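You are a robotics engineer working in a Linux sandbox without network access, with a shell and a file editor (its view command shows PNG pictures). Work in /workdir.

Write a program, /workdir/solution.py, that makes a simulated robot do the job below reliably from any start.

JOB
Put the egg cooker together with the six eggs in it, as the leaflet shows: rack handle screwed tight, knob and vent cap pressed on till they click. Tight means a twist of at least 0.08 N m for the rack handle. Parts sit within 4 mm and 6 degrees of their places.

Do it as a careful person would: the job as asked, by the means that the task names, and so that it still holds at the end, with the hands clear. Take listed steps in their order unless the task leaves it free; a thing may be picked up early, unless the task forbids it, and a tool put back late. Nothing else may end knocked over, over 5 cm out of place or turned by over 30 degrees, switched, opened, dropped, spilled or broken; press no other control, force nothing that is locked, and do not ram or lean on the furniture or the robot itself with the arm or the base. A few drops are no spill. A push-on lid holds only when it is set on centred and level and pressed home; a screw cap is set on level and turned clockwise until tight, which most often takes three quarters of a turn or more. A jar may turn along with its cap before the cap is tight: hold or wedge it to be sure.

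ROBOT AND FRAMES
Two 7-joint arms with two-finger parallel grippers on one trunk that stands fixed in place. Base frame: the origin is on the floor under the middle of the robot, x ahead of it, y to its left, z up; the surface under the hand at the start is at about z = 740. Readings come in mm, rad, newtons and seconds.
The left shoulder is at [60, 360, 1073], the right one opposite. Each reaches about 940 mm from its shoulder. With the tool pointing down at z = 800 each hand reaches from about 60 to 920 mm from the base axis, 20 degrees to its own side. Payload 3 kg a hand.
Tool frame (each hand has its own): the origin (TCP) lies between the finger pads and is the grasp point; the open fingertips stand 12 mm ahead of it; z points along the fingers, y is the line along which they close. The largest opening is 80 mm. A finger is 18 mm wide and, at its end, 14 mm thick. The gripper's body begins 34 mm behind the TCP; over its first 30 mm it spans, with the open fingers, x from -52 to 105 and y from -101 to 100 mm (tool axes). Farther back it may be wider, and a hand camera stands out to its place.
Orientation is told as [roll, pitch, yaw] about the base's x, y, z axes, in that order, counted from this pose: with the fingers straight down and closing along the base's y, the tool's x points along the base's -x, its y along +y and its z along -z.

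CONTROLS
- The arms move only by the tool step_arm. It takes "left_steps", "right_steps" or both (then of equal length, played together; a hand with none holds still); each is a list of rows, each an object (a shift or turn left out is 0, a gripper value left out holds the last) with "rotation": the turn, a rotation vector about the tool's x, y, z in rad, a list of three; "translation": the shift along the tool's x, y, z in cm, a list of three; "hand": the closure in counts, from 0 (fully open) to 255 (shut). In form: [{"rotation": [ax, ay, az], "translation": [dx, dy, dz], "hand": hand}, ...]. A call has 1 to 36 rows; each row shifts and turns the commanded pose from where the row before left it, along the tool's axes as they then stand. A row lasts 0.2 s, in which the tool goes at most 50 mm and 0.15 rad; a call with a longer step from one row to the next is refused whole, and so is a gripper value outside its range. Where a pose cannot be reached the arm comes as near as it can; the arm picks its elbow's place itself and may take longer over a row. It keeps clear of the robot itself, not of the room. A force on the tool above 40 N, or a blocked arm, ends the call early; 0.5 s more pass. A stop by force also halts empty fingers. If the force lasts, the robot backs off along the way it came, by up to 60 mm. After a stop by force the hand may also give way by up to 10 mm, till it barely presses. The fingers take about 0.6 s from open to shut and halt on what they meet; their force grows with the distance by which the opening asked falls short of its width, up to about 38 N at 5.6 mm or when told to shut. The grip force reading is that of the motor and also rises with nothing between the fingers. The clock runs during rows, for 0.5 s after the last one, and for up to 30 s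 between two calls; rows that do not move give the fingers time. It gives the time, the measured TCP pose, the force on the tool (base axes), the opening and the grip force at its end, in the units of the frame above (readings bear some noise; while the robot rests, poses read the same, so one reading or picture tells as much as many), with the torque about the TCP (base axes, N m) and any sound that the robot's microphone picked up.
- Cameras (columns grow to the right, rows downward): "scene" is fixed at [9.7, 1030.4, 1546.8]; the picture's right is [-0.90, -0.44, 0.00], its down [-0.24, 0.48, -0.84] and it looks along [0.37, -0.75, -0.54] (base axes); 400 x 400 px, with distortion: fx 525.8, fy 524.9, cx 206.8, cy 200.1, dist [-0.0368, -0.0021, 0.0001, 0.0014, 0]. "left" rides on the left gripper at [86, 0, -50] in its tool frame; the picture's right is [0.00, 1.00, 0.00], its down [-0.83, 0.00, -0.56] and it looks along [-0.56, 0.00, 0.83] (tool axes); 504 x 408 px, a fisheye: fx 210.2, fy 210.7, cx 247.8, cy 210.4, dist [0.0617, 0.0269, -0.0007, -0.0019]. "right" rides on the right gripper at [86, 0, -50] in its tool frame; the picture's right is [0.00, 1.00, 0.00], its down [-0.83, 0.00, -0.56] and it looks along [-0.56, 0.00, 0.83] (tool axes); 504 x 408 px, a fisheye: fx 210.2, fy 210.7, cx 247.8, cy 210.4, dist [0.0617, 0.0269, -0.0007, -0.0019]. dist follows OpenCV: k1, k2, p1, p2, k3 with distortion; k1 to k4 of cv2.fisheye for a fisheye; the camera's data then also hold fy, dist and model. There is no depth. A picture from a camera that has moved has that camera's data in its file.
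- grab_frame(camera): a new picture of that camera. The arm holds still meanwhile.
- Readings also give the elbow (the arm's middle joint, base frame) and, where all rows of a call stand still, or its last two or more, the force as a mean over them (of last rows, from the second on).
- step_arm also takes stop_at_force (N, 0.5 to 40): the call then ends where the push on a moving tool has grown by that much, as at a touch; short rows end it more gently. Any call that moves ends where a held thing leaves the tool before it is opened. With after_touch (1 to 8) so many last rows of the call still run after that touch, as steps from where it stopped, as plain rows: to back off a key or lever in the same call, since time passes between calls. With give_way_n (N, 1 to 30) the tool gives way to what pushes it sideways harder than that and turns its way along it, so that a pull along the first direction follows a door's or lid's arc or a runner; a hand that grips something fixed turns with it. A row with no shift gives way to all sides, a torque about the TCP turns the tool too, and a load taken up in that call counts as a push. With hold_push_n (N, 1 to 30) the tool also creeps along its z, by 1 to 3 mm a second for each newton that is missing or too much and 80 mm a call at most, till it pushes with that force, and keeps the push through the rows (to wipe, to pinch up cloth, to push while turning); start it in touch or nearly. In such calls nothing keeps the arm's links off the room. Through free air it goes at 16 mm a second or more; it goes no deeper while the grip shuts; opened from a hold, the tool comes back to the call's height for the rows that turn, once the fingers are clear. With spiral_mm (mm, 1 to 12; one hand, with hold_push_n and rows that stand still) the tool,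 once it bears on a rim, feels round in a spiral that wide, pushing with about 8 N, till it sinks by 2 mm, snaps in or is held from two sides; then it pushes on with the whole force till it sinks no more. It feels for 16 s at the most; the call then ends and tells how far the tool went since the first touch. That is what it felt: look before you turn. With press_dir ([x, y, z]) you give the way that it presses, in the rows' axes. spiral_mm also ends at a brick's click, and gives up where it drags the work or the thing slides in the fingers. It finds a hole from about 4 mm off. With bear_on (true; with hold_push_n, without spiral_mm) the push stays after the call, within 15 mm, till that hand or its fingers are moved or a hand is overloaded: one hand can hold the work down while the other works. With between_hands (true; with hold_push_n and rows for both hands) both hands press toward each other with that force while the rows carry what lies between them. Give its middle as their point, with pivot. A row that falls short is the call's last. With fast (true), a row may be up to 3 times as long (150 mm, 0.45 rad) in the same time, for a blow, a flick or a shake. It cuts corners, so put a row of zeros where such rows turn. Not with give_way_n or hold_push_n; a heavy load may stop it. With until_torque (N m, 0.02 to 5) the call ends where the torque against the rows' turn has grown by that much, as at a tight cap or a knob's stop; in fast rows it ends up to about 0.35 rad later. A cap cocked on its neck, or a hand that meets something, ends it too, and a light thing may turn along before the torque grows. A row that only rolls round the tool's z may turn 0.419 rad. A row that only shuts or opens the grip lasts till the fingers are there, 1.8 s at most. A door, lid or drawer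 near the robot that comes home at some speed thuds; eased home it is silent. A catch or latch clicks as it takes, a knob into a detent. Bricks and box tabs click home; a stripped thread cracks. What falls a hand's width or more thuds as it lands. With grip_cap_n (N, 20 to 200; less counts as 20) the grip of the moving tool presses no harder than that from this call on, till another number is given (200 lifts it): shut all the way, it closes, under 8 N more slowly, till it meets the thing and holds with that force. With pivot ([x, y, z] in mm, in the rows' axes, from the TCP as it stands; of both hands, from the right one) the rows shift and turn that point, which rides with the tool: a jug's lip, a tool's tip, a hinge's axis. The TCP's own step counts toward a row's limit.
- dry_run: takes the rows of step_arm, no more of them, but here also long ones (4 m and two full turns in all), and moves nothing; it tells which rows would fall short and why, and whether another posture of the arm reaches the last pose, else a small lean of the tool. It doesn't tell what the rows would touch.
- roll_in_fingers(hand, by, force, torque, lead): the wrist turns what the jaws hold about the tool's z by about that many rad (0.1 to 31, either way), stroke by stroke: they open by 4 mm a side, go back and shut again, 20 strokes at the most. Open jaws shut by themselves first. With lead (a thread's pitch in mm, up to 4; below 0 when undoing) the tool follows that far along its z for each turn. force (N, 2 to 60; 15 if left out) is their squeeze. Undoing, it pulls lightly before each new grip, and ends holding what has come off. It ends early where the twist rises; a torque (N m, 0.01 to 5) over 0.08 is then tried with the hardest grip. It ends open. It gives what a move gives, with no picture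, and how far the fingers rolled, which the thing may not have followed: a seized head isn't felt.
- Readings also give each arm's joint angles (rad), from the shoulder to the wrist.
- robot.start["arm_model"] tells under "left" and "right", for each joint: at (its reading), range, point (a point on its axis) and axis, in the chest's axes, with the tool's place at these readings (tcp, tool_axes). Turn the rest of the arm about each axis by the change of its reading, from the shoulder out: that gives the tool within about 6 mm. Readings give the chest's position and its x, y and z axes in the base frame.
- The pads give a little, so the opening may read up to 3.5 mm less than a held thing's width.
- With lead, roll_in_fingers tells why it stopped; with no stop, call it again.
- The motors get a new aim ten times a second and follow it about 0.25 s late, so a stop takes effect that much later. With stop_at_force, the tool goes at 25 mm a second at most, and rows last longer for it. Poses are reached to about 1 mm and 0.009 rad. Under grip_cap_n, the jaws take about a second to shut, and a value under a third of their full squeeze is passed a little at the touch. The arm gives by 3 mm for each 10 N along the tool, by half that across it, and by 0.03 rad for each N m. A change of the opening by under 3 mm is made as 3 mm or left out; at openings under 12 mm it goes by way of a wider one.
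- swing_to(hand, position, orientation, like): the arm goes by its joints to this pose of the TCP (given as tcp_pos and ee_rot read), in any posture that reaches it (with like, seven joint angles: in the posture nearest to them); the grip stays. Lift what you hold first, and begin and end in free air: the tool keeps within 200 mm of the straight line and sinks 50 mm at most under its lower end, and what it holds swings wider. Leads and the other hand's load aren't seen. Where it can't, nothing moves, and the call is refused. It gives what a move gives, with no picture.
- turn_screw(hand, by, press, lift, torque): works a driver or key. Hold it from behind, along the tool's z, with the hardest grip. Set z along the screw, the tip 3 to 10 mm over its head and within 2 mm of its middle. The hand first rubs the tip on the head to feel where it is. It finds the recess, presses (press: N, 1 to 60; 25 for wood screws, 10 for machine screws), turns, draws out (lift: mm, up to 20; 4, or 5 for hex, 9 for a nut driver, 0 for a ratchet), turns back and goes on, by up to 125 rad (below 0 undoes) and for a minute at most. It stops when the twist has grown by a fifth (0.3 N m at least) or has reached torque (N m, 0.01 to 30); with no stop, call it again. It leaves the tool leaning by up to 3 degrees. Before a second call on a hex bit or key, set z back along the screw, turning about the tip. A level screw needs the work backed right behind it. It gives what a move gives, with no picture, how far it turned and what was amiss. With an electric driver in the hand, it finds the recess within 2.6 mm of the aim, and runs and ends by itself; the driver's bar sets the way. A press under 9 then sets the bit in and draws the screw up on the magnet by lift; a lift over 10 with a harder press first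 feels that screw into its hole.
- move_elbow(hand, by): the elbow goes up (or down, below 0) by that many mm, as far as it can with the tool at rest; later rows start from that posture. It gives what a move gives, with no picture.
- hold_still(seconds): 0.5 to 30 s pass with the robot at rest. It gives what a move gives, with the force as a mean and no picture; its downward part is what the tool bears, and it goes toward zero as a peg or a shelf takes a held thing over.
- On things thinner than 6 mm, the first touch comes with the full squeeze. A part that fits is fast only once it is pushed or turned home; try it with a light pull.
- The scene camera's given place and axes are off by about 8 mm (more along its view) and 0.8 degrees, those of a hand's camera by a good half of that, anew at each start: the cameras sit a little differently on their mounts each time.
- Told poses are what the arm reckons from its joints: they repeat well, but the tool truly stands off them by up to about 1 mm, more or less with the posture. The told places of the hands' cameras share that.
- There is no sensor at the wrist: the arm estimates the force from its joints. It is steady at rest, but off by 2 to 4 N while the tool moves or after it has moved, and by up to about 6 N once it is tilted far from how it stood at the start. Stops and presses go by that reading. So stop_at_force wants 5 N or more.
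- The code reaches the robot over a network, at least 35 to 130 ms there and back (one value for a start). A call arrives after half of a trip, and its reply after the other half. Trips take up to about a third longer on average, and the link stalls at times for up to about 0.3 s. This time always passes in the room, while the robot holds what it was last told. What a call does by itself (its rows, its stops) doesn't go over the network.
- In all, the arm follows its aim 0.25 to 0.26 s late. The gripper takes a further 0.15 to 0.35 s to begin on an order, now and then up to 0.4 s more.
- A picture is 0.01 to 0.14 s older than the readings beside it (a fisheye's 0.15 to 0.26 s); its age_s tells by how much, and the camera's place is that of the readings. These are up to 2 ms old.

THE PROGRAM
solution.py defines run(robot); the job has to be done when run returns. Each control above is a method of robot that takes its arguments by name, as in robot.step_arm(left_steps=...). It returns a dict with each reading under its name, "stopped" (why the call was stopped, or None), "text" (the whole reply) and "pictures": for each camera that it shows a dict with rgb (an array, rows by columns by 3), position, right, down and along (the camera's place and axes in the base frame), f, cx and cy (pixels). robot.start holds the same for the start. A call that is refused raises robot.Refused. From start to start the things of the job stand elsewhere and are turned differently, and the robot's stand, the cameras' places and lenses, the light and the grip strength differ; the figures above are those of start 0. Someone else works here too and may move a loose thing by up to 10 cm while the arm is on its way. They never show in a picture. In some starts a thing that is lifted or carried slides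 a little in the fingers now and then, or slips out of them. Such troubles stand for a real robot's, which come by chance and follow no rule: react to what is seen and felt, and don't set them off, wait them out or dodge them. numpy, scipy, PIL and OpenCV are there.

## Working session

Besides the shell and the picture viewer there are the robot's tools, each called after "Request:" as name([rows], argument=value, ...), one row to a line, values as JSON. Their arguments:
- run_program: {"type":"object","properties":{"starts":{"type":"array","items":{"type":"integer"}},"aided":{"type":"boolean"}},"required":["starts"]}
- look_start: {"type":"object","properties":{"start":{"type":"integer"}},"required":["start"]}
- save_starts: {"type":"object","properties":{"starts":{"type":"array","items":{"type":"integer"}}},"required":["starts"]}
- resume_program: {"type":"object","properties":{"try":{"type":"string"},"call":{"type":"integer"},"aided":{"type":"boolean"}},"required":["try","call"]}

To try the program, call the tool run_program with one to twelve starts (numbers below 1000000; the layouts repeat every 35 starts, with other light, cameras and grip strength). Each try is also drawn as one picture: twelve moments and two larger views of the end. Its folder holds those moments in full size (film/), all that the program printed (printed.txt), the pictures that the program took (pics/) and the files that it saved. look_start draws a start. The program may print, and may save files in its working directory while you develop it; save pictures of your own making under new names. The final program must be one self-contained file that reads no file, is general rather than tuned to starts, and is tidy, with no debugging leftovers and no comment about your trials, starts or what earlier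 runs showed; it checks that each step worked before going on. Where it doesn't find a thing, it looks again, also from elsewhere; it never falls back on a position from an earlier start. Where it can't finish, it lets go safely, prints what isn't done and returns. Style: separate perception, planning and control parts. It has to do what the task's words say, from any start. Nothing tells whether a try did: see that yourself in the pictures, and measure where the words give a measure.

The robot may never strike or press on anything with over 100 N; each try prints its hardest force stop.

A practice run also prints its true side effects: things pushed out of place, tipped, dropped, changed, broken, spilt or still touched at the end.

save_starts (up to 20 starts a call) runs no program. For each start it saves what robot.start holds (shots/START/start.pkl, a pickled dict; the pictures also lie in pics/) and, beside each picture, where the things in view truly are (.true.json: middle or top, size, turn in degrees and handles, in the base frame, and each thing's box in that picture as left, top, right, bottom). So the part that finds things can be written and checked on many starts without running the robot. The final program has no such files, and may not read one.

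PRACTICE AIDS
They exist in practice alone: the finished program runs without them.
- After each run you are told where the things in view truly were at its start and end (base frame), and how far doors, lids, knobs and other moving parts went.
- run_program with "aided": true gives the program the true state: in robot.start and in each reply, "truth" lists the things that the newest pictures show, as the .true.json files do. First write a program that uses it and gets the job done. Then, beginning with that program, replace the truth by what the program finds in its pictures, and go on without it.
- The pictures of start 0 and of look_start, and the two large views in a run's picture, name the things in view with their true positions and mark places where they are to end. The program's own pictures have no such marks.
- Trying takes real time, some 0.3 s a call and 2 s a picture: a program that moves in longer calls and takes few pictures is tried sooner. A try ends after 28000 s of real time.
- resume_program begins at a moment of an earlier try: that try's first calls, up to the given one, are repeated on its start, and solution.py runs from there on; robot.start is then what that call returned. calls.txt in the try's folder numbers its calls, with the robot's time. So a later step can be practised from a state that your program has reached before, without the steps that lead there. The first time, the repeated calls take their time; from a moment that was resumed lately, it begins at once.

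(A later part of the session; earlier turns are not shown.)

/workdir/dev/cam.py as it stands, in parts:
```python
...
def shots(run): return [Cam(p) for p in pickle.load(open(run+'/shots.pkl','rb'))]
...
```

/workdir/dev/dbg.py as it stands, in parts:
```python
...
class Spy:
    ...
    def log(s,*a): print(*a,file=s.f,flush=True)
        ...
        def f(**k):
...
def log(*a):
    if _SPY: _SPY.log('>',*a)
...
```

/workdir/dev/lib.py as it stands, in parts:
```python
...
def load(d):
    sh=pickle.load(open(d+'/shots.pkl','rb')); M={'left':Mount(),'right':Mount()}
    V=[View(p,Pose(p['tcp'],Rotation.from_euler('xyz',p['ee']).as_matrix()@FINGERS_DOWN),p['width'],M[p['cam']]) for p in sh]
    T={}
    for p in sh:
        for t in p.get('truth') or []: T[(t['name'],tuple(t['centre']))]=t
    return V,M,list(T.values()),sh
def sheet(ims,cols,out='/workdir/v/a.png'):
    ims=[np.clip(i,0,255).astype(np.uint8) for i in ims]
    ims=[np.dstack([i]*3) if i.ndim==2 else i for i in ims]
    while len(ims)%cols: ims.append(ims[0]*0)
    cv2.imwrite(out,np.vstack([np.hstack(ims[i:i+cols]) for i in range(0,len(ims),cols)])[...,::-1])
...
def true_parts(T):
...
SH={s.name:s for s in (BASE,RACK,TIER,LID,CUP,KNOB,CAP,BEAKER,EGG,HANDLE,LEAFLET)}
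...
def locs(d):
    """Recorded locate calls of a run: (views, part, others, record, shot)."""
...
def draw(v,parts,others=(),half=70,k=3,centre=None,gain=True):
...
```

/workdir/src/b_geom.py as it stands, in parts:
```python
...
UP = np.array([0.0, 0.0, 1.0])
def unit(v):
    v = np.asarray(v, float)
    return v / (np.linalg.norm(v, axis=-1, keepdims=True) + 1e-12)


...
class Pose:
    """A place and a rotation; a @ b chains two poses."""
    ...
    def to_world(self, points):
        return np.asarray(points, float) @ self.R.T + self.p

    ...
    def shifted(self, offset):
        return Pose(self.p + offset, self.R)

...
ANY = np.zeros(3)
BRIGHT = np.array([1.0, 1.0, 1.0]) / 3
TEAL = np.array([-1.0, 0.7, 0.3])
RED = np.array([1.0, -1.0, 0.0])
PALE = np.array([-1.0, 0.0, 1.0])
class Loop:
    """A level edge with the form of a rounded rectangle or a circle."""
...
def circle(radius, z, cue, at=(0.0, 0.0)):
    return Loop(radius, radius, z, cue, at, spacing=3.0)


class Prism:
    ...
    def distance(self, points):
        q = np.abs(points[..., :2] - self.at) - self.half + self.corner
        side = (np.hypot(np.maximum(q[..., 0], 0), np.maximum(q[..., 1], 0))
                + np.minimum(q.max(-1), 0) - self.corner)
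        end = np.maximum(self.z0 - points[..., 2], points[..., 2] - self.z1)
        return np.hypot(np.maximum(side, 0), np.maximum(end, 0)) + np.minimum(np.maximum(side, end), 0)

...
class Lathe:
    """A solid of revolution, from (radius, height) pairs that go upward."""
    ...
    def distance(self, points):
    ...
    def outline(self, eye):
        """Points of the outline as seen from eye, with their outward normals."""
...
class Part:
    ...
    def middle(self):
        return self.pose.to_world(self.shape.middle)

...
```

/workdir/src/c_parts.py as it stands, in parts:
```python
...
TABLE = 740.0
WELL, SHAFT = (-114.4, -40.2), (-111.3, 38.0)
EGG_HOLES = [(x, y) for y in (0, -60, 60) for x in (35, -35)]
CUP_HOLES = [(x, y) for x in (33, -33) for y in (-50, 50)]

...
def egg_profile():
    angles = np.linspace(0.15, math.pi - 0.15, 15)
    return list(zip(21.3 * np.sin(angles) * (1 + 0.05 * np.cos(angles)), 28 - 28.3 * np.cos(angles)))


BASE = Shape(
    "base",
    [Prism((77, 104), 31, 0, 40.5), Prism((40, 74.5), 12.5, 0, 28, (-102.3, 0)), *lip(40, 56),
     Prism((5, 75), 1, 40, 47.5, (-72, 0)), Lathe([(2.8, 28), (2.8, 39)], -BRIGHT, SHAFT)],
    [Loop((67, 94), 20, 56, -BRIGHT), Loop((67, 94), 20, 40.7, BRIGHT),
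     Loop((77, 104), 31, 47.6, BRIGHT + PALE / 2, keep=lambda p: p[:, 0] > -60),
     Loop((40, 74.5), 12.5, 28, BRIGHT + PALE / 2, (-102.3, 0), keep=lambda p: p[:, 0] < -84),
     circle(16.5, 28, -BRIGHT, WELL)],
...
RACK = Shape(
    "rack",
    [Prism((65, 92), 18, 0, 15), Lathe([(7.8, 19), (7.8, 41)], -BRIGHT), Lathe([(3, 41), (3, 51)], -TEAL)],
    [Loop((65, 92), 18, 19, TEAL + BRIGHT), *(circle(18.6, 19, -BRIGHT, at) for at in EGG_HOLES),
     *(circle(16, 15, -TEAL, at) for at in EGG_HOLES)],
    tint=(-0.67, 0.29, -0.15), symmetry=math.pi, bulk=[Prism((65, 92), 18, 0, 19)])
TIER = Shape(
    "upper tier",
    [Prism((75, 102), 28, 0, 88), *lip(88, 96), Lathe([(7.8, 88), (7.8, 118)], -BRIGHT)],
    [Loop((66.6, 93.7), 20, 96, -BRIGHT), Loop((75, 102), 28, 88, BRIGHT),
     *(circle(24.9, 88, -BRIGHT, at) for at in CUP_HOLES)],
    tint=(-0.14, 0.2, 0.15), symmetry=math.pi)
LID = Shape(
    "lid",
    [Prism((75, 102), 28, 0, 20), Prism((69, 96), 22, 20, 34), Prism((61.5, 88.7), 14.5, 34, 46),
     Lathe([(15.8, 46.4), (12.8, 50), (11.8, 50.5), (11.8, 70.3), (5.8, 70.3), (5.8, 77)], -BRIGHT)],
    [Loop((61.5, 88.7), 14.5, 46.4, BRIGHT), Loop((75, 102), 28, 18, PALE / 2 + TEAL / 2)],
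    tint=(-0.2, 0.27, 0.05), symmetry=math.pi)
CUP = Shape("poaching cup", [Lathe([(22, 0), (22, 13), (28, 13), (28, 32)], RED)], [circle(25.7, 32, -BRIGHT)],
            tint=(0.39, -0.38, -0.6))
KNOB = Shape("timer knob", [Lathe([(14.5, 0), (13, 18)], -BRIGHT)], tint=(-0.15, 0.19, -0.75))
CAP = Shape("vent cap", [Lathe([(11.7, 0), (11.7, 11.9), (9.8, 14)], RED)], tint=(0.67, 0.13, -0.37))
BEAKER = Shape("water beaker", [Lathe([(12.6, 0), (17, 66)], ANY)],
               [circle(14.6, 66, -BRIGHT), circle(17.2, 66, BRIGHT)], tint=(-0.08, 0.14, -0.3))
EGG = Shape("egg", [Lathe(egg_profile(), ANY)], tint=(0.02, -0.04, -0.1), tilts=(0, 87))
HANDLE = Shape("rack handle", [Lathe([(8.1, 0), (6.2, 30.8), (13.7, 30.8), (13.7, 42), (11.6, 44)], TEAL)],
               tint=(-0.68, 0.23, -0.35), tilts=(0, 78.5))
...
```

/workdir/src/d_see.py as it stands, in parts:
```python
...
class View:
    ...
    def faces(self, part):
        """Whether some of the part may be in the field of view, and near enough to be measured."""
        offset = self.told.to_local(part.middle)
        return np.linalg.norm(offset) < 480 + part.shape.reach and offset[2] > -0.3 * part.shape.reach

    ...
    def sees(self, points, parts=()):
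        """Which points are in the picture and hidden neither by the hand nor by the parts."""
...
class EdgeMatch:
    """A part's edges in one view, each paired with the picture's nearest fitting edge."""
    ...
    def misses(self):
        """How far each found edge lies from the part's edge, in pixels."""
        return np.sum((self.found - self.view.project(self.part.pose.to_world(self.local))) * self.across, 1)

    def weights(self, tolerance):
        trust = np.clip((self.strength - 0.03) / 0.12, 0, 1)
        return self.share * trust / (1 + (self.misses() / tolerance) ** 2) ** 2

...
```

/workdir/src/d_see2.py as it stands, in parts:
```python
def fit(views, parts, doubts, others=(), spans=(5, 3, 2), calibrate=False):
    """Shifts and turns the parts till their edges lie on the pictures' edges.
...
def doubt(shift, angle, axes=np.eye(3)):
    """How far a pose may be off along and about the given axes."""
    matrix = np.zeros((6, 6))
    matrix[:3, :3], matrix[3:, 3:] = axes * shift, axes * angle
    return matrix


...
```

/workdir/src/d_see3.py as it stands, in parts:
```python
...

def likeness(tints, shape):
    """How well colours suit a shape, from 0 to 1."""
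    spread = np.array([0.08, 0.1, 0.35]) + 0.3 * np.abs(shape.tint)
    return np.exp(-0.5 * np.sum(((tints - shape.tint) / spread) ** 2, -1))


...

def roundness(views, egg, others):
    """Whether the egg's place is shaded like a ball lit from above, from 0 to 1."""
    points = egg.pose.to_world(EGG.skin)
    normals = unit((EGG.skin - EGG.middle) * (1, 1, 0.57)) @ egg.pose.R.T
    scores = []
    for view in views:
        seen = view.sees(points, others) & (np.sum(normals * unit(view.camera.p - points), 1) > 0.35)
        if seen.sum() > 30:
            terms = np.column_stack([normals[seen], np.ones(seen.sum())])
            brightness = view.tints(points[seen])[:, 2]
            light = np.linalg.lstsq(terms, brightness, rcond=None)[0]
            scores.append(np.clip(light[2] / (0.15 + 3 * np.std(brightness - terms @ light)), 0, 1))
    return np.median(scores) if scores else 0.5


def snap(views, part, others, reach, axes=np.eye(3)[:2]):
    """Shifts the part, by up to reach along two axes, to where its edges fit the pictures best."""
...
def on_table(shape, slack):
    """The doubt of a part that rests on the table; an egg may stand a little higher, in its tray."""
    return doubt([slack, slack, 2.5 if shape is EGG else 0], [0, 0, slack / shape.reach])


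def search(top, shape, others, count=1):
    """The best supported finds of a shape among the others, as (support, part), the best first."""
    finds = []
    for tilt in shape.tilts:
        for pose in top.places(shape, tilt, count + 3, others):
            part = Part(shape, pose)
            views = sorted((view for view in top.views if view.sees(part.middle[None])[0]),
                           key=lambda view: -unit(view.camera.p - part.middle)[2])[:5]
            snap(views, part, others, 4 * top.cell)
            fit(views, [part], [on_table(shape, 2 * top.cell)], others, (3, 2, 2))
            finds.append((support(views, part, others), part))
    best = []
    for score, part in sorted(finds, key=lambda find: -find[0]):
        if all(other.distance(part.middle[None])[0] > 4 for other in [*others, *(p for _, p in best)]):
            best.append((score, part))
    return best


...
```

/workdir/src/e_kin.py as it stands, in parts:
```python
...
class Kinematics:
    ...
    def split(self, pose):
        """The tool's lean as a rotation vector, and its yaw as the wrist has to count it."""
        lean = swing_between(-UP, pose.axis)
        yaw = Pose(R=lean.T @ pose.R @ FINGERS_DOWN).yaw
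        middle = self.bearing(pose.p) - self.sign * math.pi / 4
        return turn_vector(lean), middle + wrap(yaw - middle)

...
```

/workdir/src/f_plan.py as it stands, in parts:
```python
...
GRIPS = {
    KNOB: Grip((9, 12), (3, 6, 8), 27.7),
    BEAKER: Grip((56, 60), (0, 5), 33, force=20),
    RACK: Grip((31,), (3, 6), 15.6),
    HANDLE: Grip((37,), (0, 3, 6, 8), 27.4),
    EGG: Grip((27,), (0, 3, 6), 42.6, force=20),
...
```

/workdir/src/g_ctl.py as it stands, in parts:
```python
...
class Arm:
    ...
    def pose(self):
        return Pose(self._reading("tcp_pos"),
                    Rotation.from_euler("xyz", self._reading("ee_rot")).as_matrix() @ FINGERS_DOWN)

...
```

View /workdir/v/a.png

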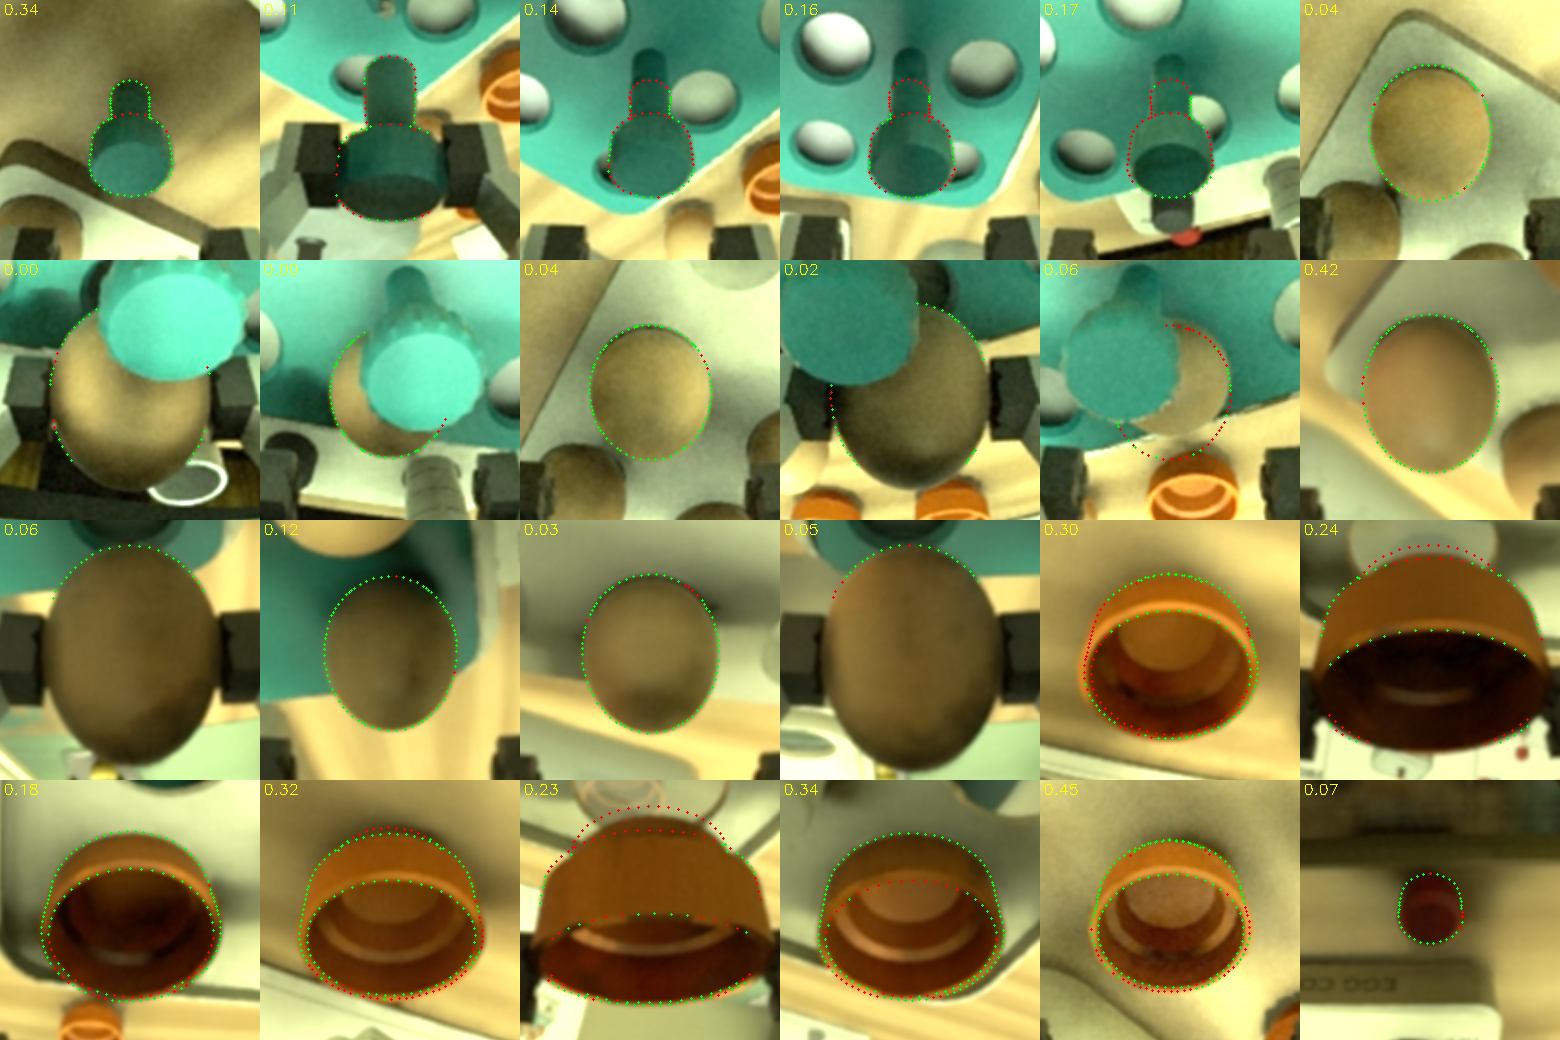

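```bash
cd /workdir; cat > dev/t5.py <<'E'
exec(open('/workdir/dev/lib.py').read())
import collections
Z=collections.defaultdict(list); Rz=collections.defaultdict(lambda:collections.defaultdict(list))
for d in sorted(glob.glob('runs/01[2-9]_*')):
  for vs,p,o,L,shot in locs(d):
    if L['a'][1:]==(0,): continue
    v=vs[0]
    if p.shape is EGG:
        t=min((t for t in shot['truth'] if 'fresh' in t['name']),key=lambda t:np.linalg.norm(t['centre']-p.middle)); p.pose=Pose([*p.middle[:2],t['centre'][2]-28])
    snap(vs,p,o,10); fit(vs,[p],[doubt((3,3,0),(0,0,.03))],o,(4,3,2))
    m=EdgeMatch(v,p,o,3)
    if m.weights(1.5).sum()<0.4*m.share.sum(): continue
    mm=m.misses()/np.linalg.norm(m.slope,axis=1); w=m.weights(3)
    for q,e,ww in zip(m.local,mm,w):
        if ww>.2: Rz[p.shape.name][(round(q[2]/4)*4 if p.shape is not EGG else round(q[2]/10)*10, round(np.hypot(*q[:2])) if p.shape in (CUP,BEAKER) and q[2]>31 else 0)].append(e)
    z=p.pose.p[2]; fit(vs,[p],[doubt((8,8,8),(0,0,.03))],o,(4,3,2)); Z[p.shape.name].append('%s%s:%.1f'%(d.split('start')[1],shot['cam'][0],p.pose.p[2]-z))
for k in Z: print(k,' '.join(Z[k])); print('    ',' '.join('%s:%.1f(%d)'%(a,np.median(b),len(b)) for a,b in sorted(Rz[k].items()) if len(b)>8))
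E
OMP_NUM_THREADS=1 python3 dev/t5.py; python3 - <<'E'
import cv2,pickle,numpy as np
S=pickle.load(open('/workdir/runs/012_start12/shots.pkl','rb'))
ims=[cv2.resize((255*(S[i]['rgb'][90:370,110:390]/255)**.6).astype(np.uint8),None,fx=1.4,fy=1.4,interpolation=cv2.INTER_CUBIC) for i in (48,51,54,57,60,62,63,64)]
cv2.imwrite('/workdir/v/a.png',np.vstack([np.hstack(ims[:4]),np.hstack(ims[4:])])[...,::-1]); print(len(S))
E
```

```text
timer knob 1l:1.0 10r:1.0 11r:1.3 12l:0.7 2l:-0.4 5r:0.1
     (0, 0):-0.0(114) (4, 0):0.5(12) (8, 0):0.6(24) (12, 0):0.7(12) (16, 0):-0.0(115)
water beaker 1l:1.6 10r:1.3 12l:1.1 2l:0.4 5r:1.8
     (0, 0):0.3(71) (4, 0):0.8(10) (8, 0):-0.2(20) (12, 0):0.1(20) (16, 0):0.7(10) (20, 0):0.8(19) (24, 0):0.5(10) (28, 0):0.4(20) (32, 15):0.5(9) (36, 15):0.5(20) (40, 15):0.4(19) (44, 16):0.0(10) (48, 16):0.3(19) (52, 16):0.2(10) (56, 16):0.1(19) (60, 17):-0.1(10) (64, 15):0.2(153) (64, 17):0.0(205)
rack 1l:1.7 10r:2.1 12l:1.2 2l:0.6 5r:1.6
     (16, 0):0.2(822) (20, 0):0.5(1595) (24, 0):0.0(20) (28, 0):-0.3(10) (32, 0):-0.4(20) (36, 0):-0.1(19) (40, 0):-0.0(64) (44, 0):0.2(19) (48, 0):0.2(13) (52, 0):-0.1(21)
rack handle 1l:1.1 12l:1.0 2r:0.7 5r:1.0
     (0, 0):-0.0(49) (8, 0):0.2(16) (16, 0):0.5(12) (32, 0):0.1(57) (36, 0):0.3(16) (40, 0):0.1(71) (44, 0):0.3(14)
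egg 1l:2.9 1l:2.6 1l:0.7 1l:1.8 1l:1.8 12l:3.0 12l:2.9 12r:3.0 12r:1.9 12r:1.6 12r:1.8 2r:3.5 2r:3.5 2r:2.7 2r:2.5 2r:2.2 5r:2.9 5r:2.9 5r:2.0 5r:2.6 5r:0.4 5r:2.0
     (10, 0):0.2(218) (20, 0):0.3(442) (30, 0):0.1(278) (40, 0):0.4(311) (50, 0):0.6(355)
upper tier 12l:1.3 5l:0.4
     (88, 0):0.1(447) (96, 0):0.4(248) (120, 0):-0.4(22)
poaching cup 12r:2.6 12r:1.3 12l:1.6 12l:1.7
     (0, 0):-0.3(58) (12, 0):-0.1(114) (16, 0):0.2(15) (20, 0):0.2(15) (28, 0):0.6(16) (32, 26):0.3(194) (32, 28):0.6(166)
lid 12r:1.9
     (48, 0):0.5(109) (72, 0):0.4(19)
vent cap 12r:2.1
     (0, 0):-0.0(15) (12, 0):0.2(18)
65
```

View /workdir/v/a.png

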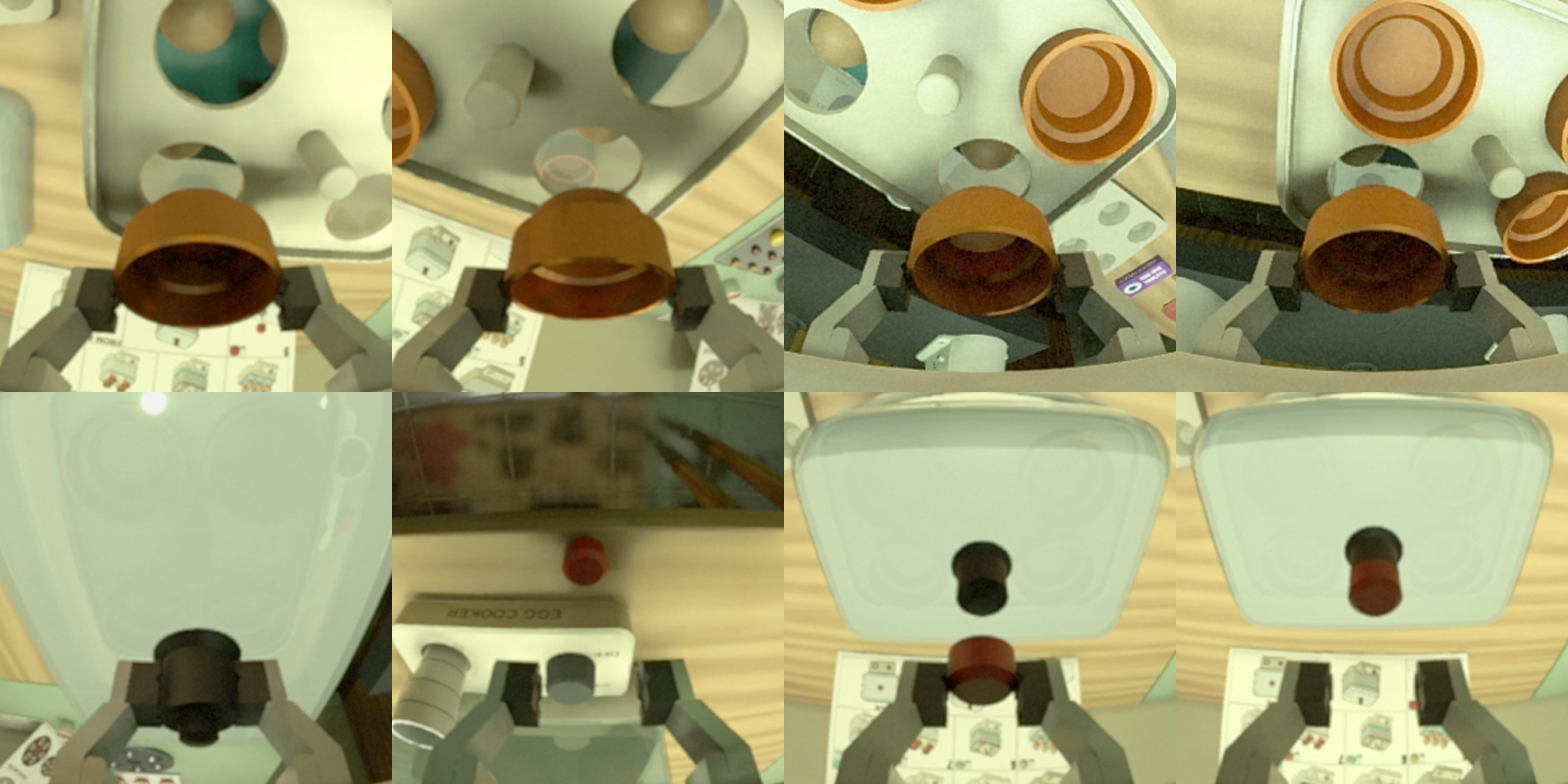

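```bash
cd /workdir; cat > dev/t6.py <<'E'
exec(open('/workdir/dev/lib.py').read())
import collections
base={id(l):l.points.copy() for S in (BASE,RACK,TIER,LID,CUP) for l in S.loops}
for sc in eval(sys.argv[1]):
  for S in (BASE,RACK,TIER,LID):
    for l in S.loops: l.points=base[id(l)]*(sc,sc,1)
  Z=collections.defaultdict(list); E=[]; C=[]
  for d in ['runs/012_start%d'%k for k in (1,2,5,10,12)]:
    V,M,T,sh=load(d); LL=locs(d); P=[p for p in [LL[0][1],*LL[0][2]] if p.shape in (BASE,RACK,TIER,LID,CUP)]
    V=V[:10]; fit(V,P,[on_table(p.shape,3) for p in P],spans=(10,6,3,2,2),calibrate=True)
    TP=true_parts(sh[0]['truth']+sh[2]['truth']+sh[7]['truth'])
    for p in P:
        if p.shape is not BASE: E.append(min((p.pose.p-t.pose.p for t in TP if t.shape is p.shape),key=np.linalg.norm)[:2])
    C.append(np.mean([np.average(np.abs(m.misses()),weights=m.weights(1.5)+1e-9) for v in V for p in P for m in [EdgeMatch(v,p,P,2)] if m.count>20]))
    for vs,p,o,L,shot in LL:
        if L['a'][1:]==(0,) or p.shape is EGG: continue
        vs[0].mount.error=M[shot['cam']].error
        snap(vs,p,o,10); z=p.pose.p[2]; fit(vs,[p],[doubt((8,8,8),(0,0,.03))],o,(4,3,2))
        if abs(p.pose.p[2]-z)<5: Z[p.shape.name].append(p.pose.p[2]-z)
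  print(sc,'res %.3f'%np.mean(C),'xy',np.mean(E,0),np.std(E,0),{k[-5:]:round(float(np.mean(v)),1) for k,v in Z.items()},flush=True)
E
export OMP_NUM_THREADS=1; python3 dev/t6.py "[1,.99]" & python3 dev/t6.py "[.995,1.005]"; wait
```

```text
0.995 res 0.437 xy [ 0.37 -0.47] [0.55 0.71] {' knob': -0.8, 'eaker': 0.0, 'rack': 0.7, 'andle': -0.1, ' tier': 0.1, 'g cup': 0.7, 'lid': 1.3, 't cap': 1.2}
1 res 0.433 xy [ 0.76 -0.36] [0.58 0.81] {' knob': 0.5, 'eaker': 1.3, 'rack': 1.5, 'andle': 0.9, ' tier': 0.9, 'g cup': 1.9, 'lid': 2.1, 't cap': 2.3}
1.005 res 0.428 xy [ 1.16 -0.27] [0.86 1.46] {' knob': 1.8, 'eaker': 2.5, 'rack': 2.2, 'andle': 2.0, ' tier': 1.7, 'g cup': 3.1, 'lid': 2.8, 't cap': 3.5}
0.99 res 0.447 xy [-0.   -0.59] [0.8  1.28] {' knob': -2.0, 'eaker': -1.2, 'rack': 0.0, 'andle': -1.1, ' tier': -0.7, 'g cup': -0.5, 'lid': 0.8, 't cap': -0.1}
```

```bash
cd /workdir; python3 - <<'E'
p='src/c_parts.py'; s=open(p).read()
for a,b in [("(-114.4, -40.2), (-111.3, 38.0)","(-114.0, -40.0), (-111.0, 38.0)"),
("Loop((67, 94), 20, 56, -BRIGHT), Loop((67, 94), 20, 40.7, BRIGHT)","Loop((66.6, 93.5), 20, 56, -BRIGHT), Loop((66.6, 93.5), 20, 40.7, BRIGHT)"),
("Loop((77, 104), 31, 47.6,","Loop((76.6, 103.4), 31, 47.6,"),
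("Loop((40, 74.5), 12.5, 28, BRIGHT + PALE / 2, (-102.3, 0)","Loop((40, 74.1), 12.5, 28, BRIGHT + PALE / 2, (-101.6, 0)"),
("Loop((65, 92), 18, 19, TEAL + BRIGHT), *(circle(18.6, 19,","Loop((64.7, 91.5), 18, 19.6, TEAL + BRIGHT), *(circle(18.5, 19.6,"),
("Loop((66.6, 93.7), 20, 96, -BRIGHT), Loop((75, 102), 28, 88, BRIGHT)","Loop((66.2, 93.1), 20, 96, -BRIGHT), Loop((74.5, 101.4), 28, 88, BRIGHT)"),
("for x in (33, -33)","for x in (32.7, -32.7)"),
("Loop((61.5, 88.7), 14.5, 46.4, BRIGHT), Loop((75, 102), 28, 18,","Loop((61.1, 88.1), 14.5, 47.2, BRIGHT), Loop((74.6, 101.5), 28, 18,"),
("Lathe([(22, 0), (22, 13), (28, 13), (28, 32)], RED)], [circle(25.7, 32,","Lathe([(20.5, 0), (22, 13), (27.5, 13), (28.3, 32)], RED)], [circle(25.8, 32,"),
("21.3 * np.sin(angles) * (1 + 0.05 * np.cos(angles)), 28 - 28.3 *","21.6 * np.sin(angles) * (1 + 0.04 * np.cos(angles)), 28 - 28.4 *"),
("Lathe([(11.7, 0), (11.7, 11.9), (9.8, 14)], RED)","Lathe([(11.8, 0), (11.8, 12.4), (9.8, 14.7)], RED)"),
]:
    assert a in s,a; s=s.replace(a,b)
open(p,'w').write(s)
E
export OMP_NUM_THREADS=1; python3 dev/t6.py "[1]"; python3 - <<'E'
exec(open('/workdir/dev/lib.py').read())
ims=[]
for vs,p,o,L,shot in locs('runs/012_start12'):
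    if p.shape is CUP and np.linalg.norm(p.middle-vs[0].hand.p)<25:
        fit(vs,[p],[L['a'][0]],o,(4,3,2)); ims.append(draw(vs[0],[p],o,85,3))
sheet(ims[:3],3)
E
```

```text
1 res 0.438 xy [ 0.19 -0.39] [0.57 0.76] {' knob': -0.8, 'eaker': 0.0, 'rack': 0.1, 'andle': -0.1, ' tier': 0.3, 'g cup': 0.7, 'lid': 0.9, 't cap': -0.7}
```

View /workdir/v/a.png

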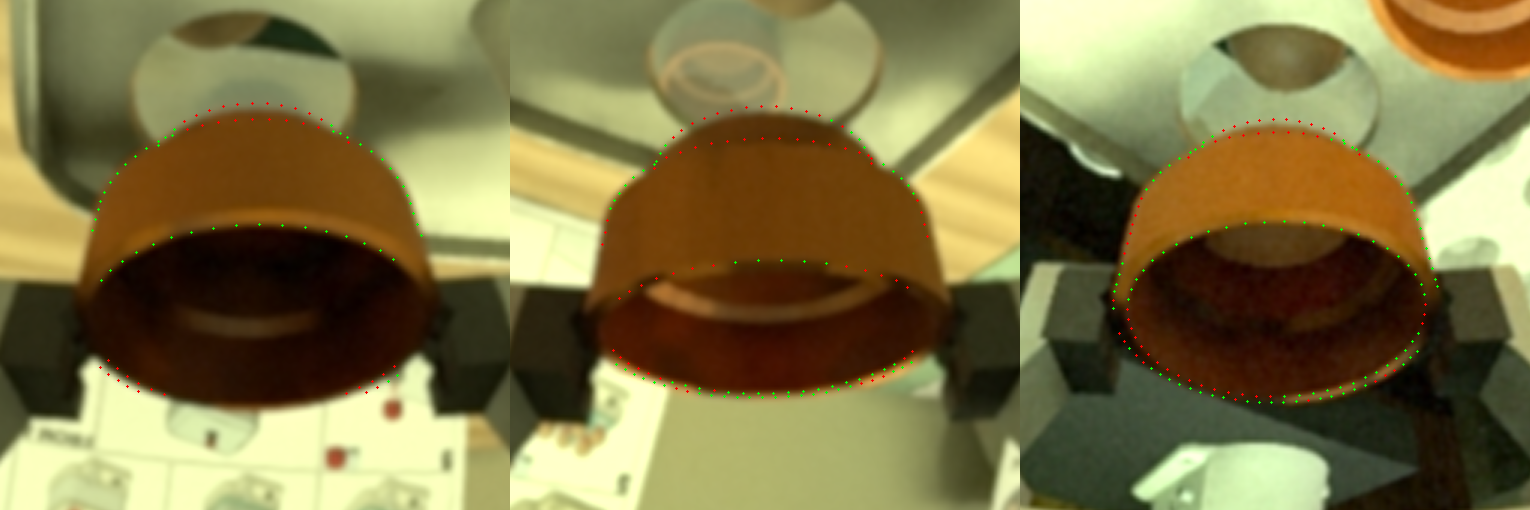

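```bash
cd /workdir; python3 - <<'E'
p='src/c_parts.py'; s=open(p).read()
s=s.replace("Lathe([(20.5, 0), (22, 13), (27.5, 13), (28.3, 32)], RED)","Lathe([(19.3, 0), (21.5, 13.5), (27.5, 13.5), (28.3, 32)], RED)")
s=s.replace("(11.6, 44)], TEAL)]","(11.6, 44)], ANY)]")
open(p,'w').write(s)
p='src/d_see3.py'; s=open(p).read()
a=s.index("def likeness"); b=s.index("def roundness")
s=s[:a]+'''def likeness(tints, shape, shaded=False):
    """How well colours suit a shape, from 0 to 1; in the hand's shade they are darker and duller."""
    spread = np.array([0.08, 0.1, 0.35]) + 0.3 * np.abs(shape.tint)
    return np.exp(-0.5 * np.sum(((tints - shape.tint) / (spread * (1.5, 2.5, 4) if shaded else spread)) ** 2, -1))


def colour_of(views, part, others):
    """The part's usual tint in the pictures, taken well inside its outline."""
    skin = part.pose.to_world(part.shape.skin[::1 + len(part.shape.skin) // 300])
    inside = skin + 3 * unit(part.middle - skin)
    tints = np.concatenate([view.tints(inside[view.sees(skin, [part, *others])]) for view in views])
    return np.median(tints, axis=0) if len(tints) else part.shape.tint


def edge_support(views, part, others):
    """How much of the part's edges the pictures show, all round it, from 0 to 1; None if it is hidden."""
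    matched, expected = np.zeros(6), np.zeros(6)
    for match in (EdgeMatch(view, part, others, 2.5) for view in views if view.faces(part)):
        if match.count:
            sector = (np.arctan2(match.slope[:, 1], match.slope[:, 0]) * 3 / math.pi % 6).astype(int) % 6
            tolerance = np.maximum(1.5, 1.2 * np.linalg.norm(match.slope, axis=1))
            matched += np.bincount(sector, match.weights(tolerance), 6)
            expected += np.bincount(sector, match.share, 6)
    if expected.sum() < 4:
        return None
    return np.average(np.sqrt(matched / (expected + 1e-6)), weights=np.minimum(expected, 2)) ** 2


def support(views, part, others, shaded=False):
    """How well edges and colours bear out that the part is at its pose, from 0 to 1; None if it is hidden."""
    edges = edge_support(views, part, others)
    if edges is None:
        return None
    colour = likeness(colour_of(views, part, others), part.shape, shaded) ** 0.5
    return edges * colour * (roundness(views, part, others) if part.shape is EGG and not shaded else 1)


'''+s[b:]
s=s.replace("finds.append((support(views, part, others), part))","finds.append((support(views, part, others) or 0, part))")
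open(p,'w').write(s)
E
cat > dev/t7.py <<'E'
exec(open('/workdir/dev/lib.py').read())
import collections
R=collections.defaultdict(list); rng=np.random.default_rng(0); C=collections.defaultdict(list)
for d in sorted(glob.glob(sys.argv[1])):
  for vs,p,o,L,shot in locs(d):
    kind='hover' if L['a'][1:]!=(0,) else 'held' if np.linalg.norm(p.pose.to_world(UP*GRIPS[p.shape].heights[0] if p.shape in GRIPS else UP)-vs[0].hand.p)<15 else 'seat'
    p0=p.pose
    if kind=='hover': snap(vs,p,o,10)
    fit(vs,[p],[L['a'][0]],o,(4,3,2)); R[p.shape.name,kind].append(support(vs,p,o,True) or -1); C[p.shape.name].append(colour_of(vs,p,o))
    if kind=='hover':
        for k in range(6):
            a=rng.uniform(0,6.3); p.pose=p0.shifted(rng.uniform(25,80)*np.array([np.cos(a),np.sin(a),0]))
            if any(q.distance(p.middle[None])[0]<10 for q in o): continue
            snap(vs,p,o,10); fit(vs,[p],[L['a'][0]],o,(4,3,2)); R[p.shape.name,'neg'].append(support(vs,p,o,True) or 0)
for k in sorted(R): v=np.sort(R[k]); print(k,len(v),v[:4] if k[1]!='neg' else v[-4:],round(np.median(v),2))
for k in C: print(k,SH[k].tint,np.percentile(C[k],[0,50,100],axis=0).T.ravel())
E
OMP_NUM_THREADS=1 python3 dev/t7.py 'runs/012_*'; python3 - <<'E'
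import pickle,glob
for d in sorted(glob.glob('/workdir/runs/012_*')):
    S=pickle.load(open(d+'/shots.pkl','rb')); seen={}
    for p in S:
        for t in p['truth']:
            if 'fresh' in t['name'] and 811<=t['centre'][2]<=815: seen[round(t['centre'][0]/20),round(t['centre'][1]/20)]=t['tilt']
    print(d[-7:],list(seen.values()),[(t['name'][-5:],t['tilt']) for t in S[-1]['truth'] if t['tilt']>1 and 'fresh' not in t['name']])
E
```

```text
('base', 'seat') 17 [-1.    0.08  0.37  0.41] 0.67
('egg', 'held') 22 [0.09 0.23 0.41 0.49] 0.72
('egg', 'hover') 23 [0.14 0.68 0.68 0.71] 0.77
('egg', 'neg') 119 [0.31 0.31 0.32 0.45] 0.14
('egg', 'seat') 22 [0.12 0.25 0.28 0.56] 0.83
('lid', 'held') 1 [0.36] 0.36
('lid', 'hover') 1 [0.34] 0.34
('lid', 'neg') 6 [0.07 0.08 0.09 0.11] 0.08
('lid', 'seat') 2 [0.52 0.73] 0.62
('poaching cup', 'held') 4 [0.54 0.55 0.55 0.6 ] 0.55
('poaching cup', 'hover') 4 [0.51 0.57 0.64 0.67] 0.61
('poaching cup', 'neg') 22 [0.06 0.06 0.08 0.09] 0.02
('poaching cup', 'seat') 4 [0.66 0.69 0.7  0.85] 0.7
('rack', 'held') 5 [0.58 0.58 0.58 0.62] 0.58
('rack', 'hover') 5 [0.53 0.57 0.58 0.65] 0.58
('rack', 'neg') 30 [0.17 0.18 0.18 0.36] 0.08
('rack', 'seat') 31 [0.3  0.31 0.37 0.45] 0.6
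('rack handle', 'held') 4 [0.63 0.79 0.83 0.84] 0.81
('rack handle', 'hover') 5 [0.14 0.73 0.81 0.84] 0.81
('rack handle', 'neg') 28 [0.26 0.27 0.29 0.81] 0.13
('rack handle', 'seat') 12 [0.7  0.72 0.73 0.73] 0.76
('timer knob', 'held') 5 [0.79 0.82 0.88 0.89] 0.88
('timer knob', 'hover') 6 [0.66 0.68 0.85 0.86] 0.86
('timer knob', 'neg') 32 [0.1  0.11 0.11 0.14] 0.02
('timer knob', 'seat') 5 [0.84 0.85 0.85 0.86] 0.85
('upper tier', 'held') 2 [0.33 0.58] 0.46
('upper tier', 'hover') 2 [0.39 0.63] 0.51
('upper tier', 'neg') 12 [0.1  0.11 0.11 0.15] 0.08
('upper tier', 'seat') 7 [-1.    0.58  0.59  0.67] 0.67
('vent cap', 'held') 1 [0.28] 0.28
('vent cap', 'hover') 1 [0.72] 0.72
('vent cap', 'neg') 3 [0. 0. 0.] 0.0
('vent cap', 'seat') 1 [0.81] 0.81
('water beaker', 'held') 5 [0.41 0.63 0.67 0.72] 0.67
('water beaker', 'hover') 5 [0.46 0.48 0.51 0.55] 0.51
('water beaker', 'neg') 21 [0.18 0.19 0.22 0.24] 0.12
('water beaker', 'seat') 5 [0.48 0.49 0.56 0.59] 0.56
timer knob [-0.15  0.19 -0.75] [-0.19 -0.17 -0.14  0.08  0.2   0.24 -1.85 -1.74 -1.16]
base [-0.15  0.29  0.3 ] [-0.56 -0.16 -0.12  0.13  0.17  0.29 -0.64 -0.13  0.3 ]
water beaker [-0.08  0.14 -0.3 ] [-0.19 -0.12 -0.08  0.03  0.1   0.2  -0.91 -0.77 -0.61]
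rack [-0.67  0.29 -0.15] [-0.89 -0.78 -0.58  0.21  0.29  0.31 -0.9  -0.61 -0.  ]
rack handle [-0.68  0.23 -0.35] [-0.9  -0.74  0.01 -0.03  0.23  0.31 -1.35 -1.06 -0.04]
egg [ 0.02 -0.04 -0.1 ] [-0.19  0.05  0.18 -0.18 -0.07  0.35 -1.34 -0.77 -0.24]
upper tier [-0.14  0.2   0.15] [-0.17 -0.16 -0.14  0.1   0.18  0.2  -0.34  0.02  0.16]
poaching cup [ 0.39 -0.38 -0.6 ] [ 0.39  0.48  0.51 -0.41 -0.29 -0.03 -1.76 -1.43 -1.11]
lid [-0.2   0.27  0.05] [-0.25 -0.24 -0.24  0.28  0.29  0.29  0.06  0.11  0.2 ]
vent cap [ 0.67  0.13 -0.37] [ 0.43  0.57  0.72  0.09  0.1   0.23 -1.79 -1.61 -1.58]
_start1 [9, 2, 1, 4, 1] []
start10 [] []
start11 [] []
start12 [2, 18, 1, 2, 1, 1] []
_start2 [1, 0, 0, 1, 2] []
_start5 [3, 2, 8, 6, 1, 1] []
```

```bash
cd /workdir; cat > dev/eggs.py <<'E'
import pickle,glob,re,sys,numpy as np
for d in sorted(glob.glob(sys.argv[1])):
    S=pickle.load(open(d+'/shots.pkl','rb')); L=open(d+'/log.txt').read().split('> plan ')
    for b in L:
        if not b.startswith('egg') or 'touch' not in b: continue
        sh=[int(x) for x in re.findall(r'shot (\d+)',b)]; tl=[l for l in b.split('\n') if 'stop_at_force\': 5' in l][-1]
        tcp=np.array(eval(re.search(r't[\d.]+ (\[.*?\])',tl).group(1))); o=[]
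        for i in sh:
            T=[t for t in S[i]['truth'] if 'fresh' in t['name']]; t=min(T,key=lambda t:np.linalg.norm(np.array(t['centre'])-S[i]['tcp']))
            o.append((t['tilt'],[round(float(x)) for x in np.array(t['centre'])-(S[i]['tcp'] if i!=sh[-1] else tcp)]))
        print(d[-7:],o[1:],re.findall(r'locate egg \S+ (\[.*?\])',b)[1],'touch',re.findall(r'> +touch (.*)',b)[-1],re.search(r'F \[.*?\]',tl).group(0))
E
python3 dev/eggs.py 'runs/012_*'
```

```text
_start1 [(1, [3, 1, -7]), (9, [-1, -1, -11])] [-0.6  0.1 -0.6] touch [-0.3  0.2  2.9] F [-2.0, -2.4, -1.3]
_start1 [(0, [0, 0, -8]), (3, [0, 2, -11])] [-2.1 -0.3  0.7] touch [-0.2 -0.2  4. ] F [-1.6, 1.2, 0.6]
_start1 [(1, [1, 1, -5]), (1, [1, 0, -5])] [ 1.9 -1.2 -0.2] touch [-0.  -0.4 -1.1] F [-1.0, 0.2, -0.2]
_start1 [(1, [1, 0, -6]), (4, [0, 0, -6])] [ 2.1 -1.8 -0.6] touch [ 0.4 -0.7 -1.1] F [-1.5, -0.5, 0.4]
_start1 [(1, [1, 0, -6]), (1, [1, 0, -7])] [ 1.8 -0.3 -0.5] touch [ 0.2 -0.4 -0.6] F [-1.4, -0.6, -0.1]
start12 [(1, [-2, 0, -8]), (2, [-1, 0, -9])] [-0.9 -0.1  0.6] touch [ 0.9 -0.3  3.2] F [-0.3, 1.2, -0.3]
start12 [(1, [2, -1, -9]), (18, [-3, 0, -13])] [0.5 0.4 1.2] touch [ 0.2 -0.4  6.6] F [-0.6, 1.3, -0.8]
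start12 [(1, [0, 3, -8]), (1, [0, 2, -8])] [-0.5  2.5  0.4] touch [ 0.2 -0.3  0.9] F [0.3, -1.2, 1.1]
start12 [(0, [0, 1, -6]), (2, [0, 1, -6])] [-0.9  2.3  0.6] touch [ 0.2 -0.   0.1] F [2.1, -1.4, 1.2]
start12 [(1, [0, 1, -6]), (1, [0, 1, -7])] [-1.4 -0.2  0.1] touch [ 0.3  0.6 -0.8] F [-1.1, -0.1, 0.4]
start12 [(1, [-1, 0, -6]), (1, [0, 1, -6])] [ 1.2 -0.6 -0.2] touch [ 0.9 -1.1 -3. ] F [1.7, -0.3, 1.6]
_start2 [(0, [-1, 0, -7]), (1, [-1, 0, -9])] [1.  0.4 0.6] touch [-0.2 -0.1  1.5] F [-0.6, -1.4, -0.5]
_start2 [(0, [-1, 1, -7]), (0, [-1, 0, -7])] [-0.1  0.2 -0.2] touch [0.8 0.1 1.1] F [-0.3, -0.8, 2.0]
_start2 [(1, [0, 0, -7]), (0, [0, 0, -8])] [ 0.1  1.3 -0.4] touch [-0.2  0.4 -0.6] F [0.1, -0.8, 1.8]
_start2 [(0, [-1, 2, -8]), (1, [-1, 2, -8])] [-0.8  1.9 -0.4] touch [-0.2  0.3 -0.7] F [0.0, -0.3, 2.3]
_start2 [(1, [0, 2, -7]), (2, [-1, 3, -8])] [ 0.1  1.9 -0.2] touch [-0.1  0.9 -0.7] F [0.4, 0.5, 1.2]
_start5 [(1, [1, 0, -6]), (3, [-1, 0, -8])] [-0.1  0.3  0.4] touch [-0.7  0.3  2.3] F [0.6, 1.2, 0.2]
_start5 [(2, [-1, 1, -9]), (2, [0, 0, -11])] [-1.2  0.7  0.3] touch [ 0.  -0.2  4.1] F [1.2, 0.3, -0.6]
_start5 [(1, [0, 2, -7]), (9, [1, 0, -9])] [-0.3  1.1  2.2] touch [ 0.7 -0.4  4. ] F [-0.4, -0.7, 0.6]
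_start5 [(5, [0, 2, -10]), (6, [0, 1, -9])] [-0.8  0.4 -1.8] touch [-0.  -0.5  0.2] F [0.7, 0.5, 0.9]
_start5 [(1, [-1, 0, -5]), (1, [0, 0, -5])] [ 0.1 -0.1  0.6] touch [ 0.4 -0.6 -1. ] F [1.4, -0.8, -0.6]
_start5 [(0, [1, 2, -7]), (1, [0, 2, -7])] [-0.3  2.4 -0.3] touch [ 0.3 -0.1 -0.1] F [-0.2, 0.9, -0.9]
```

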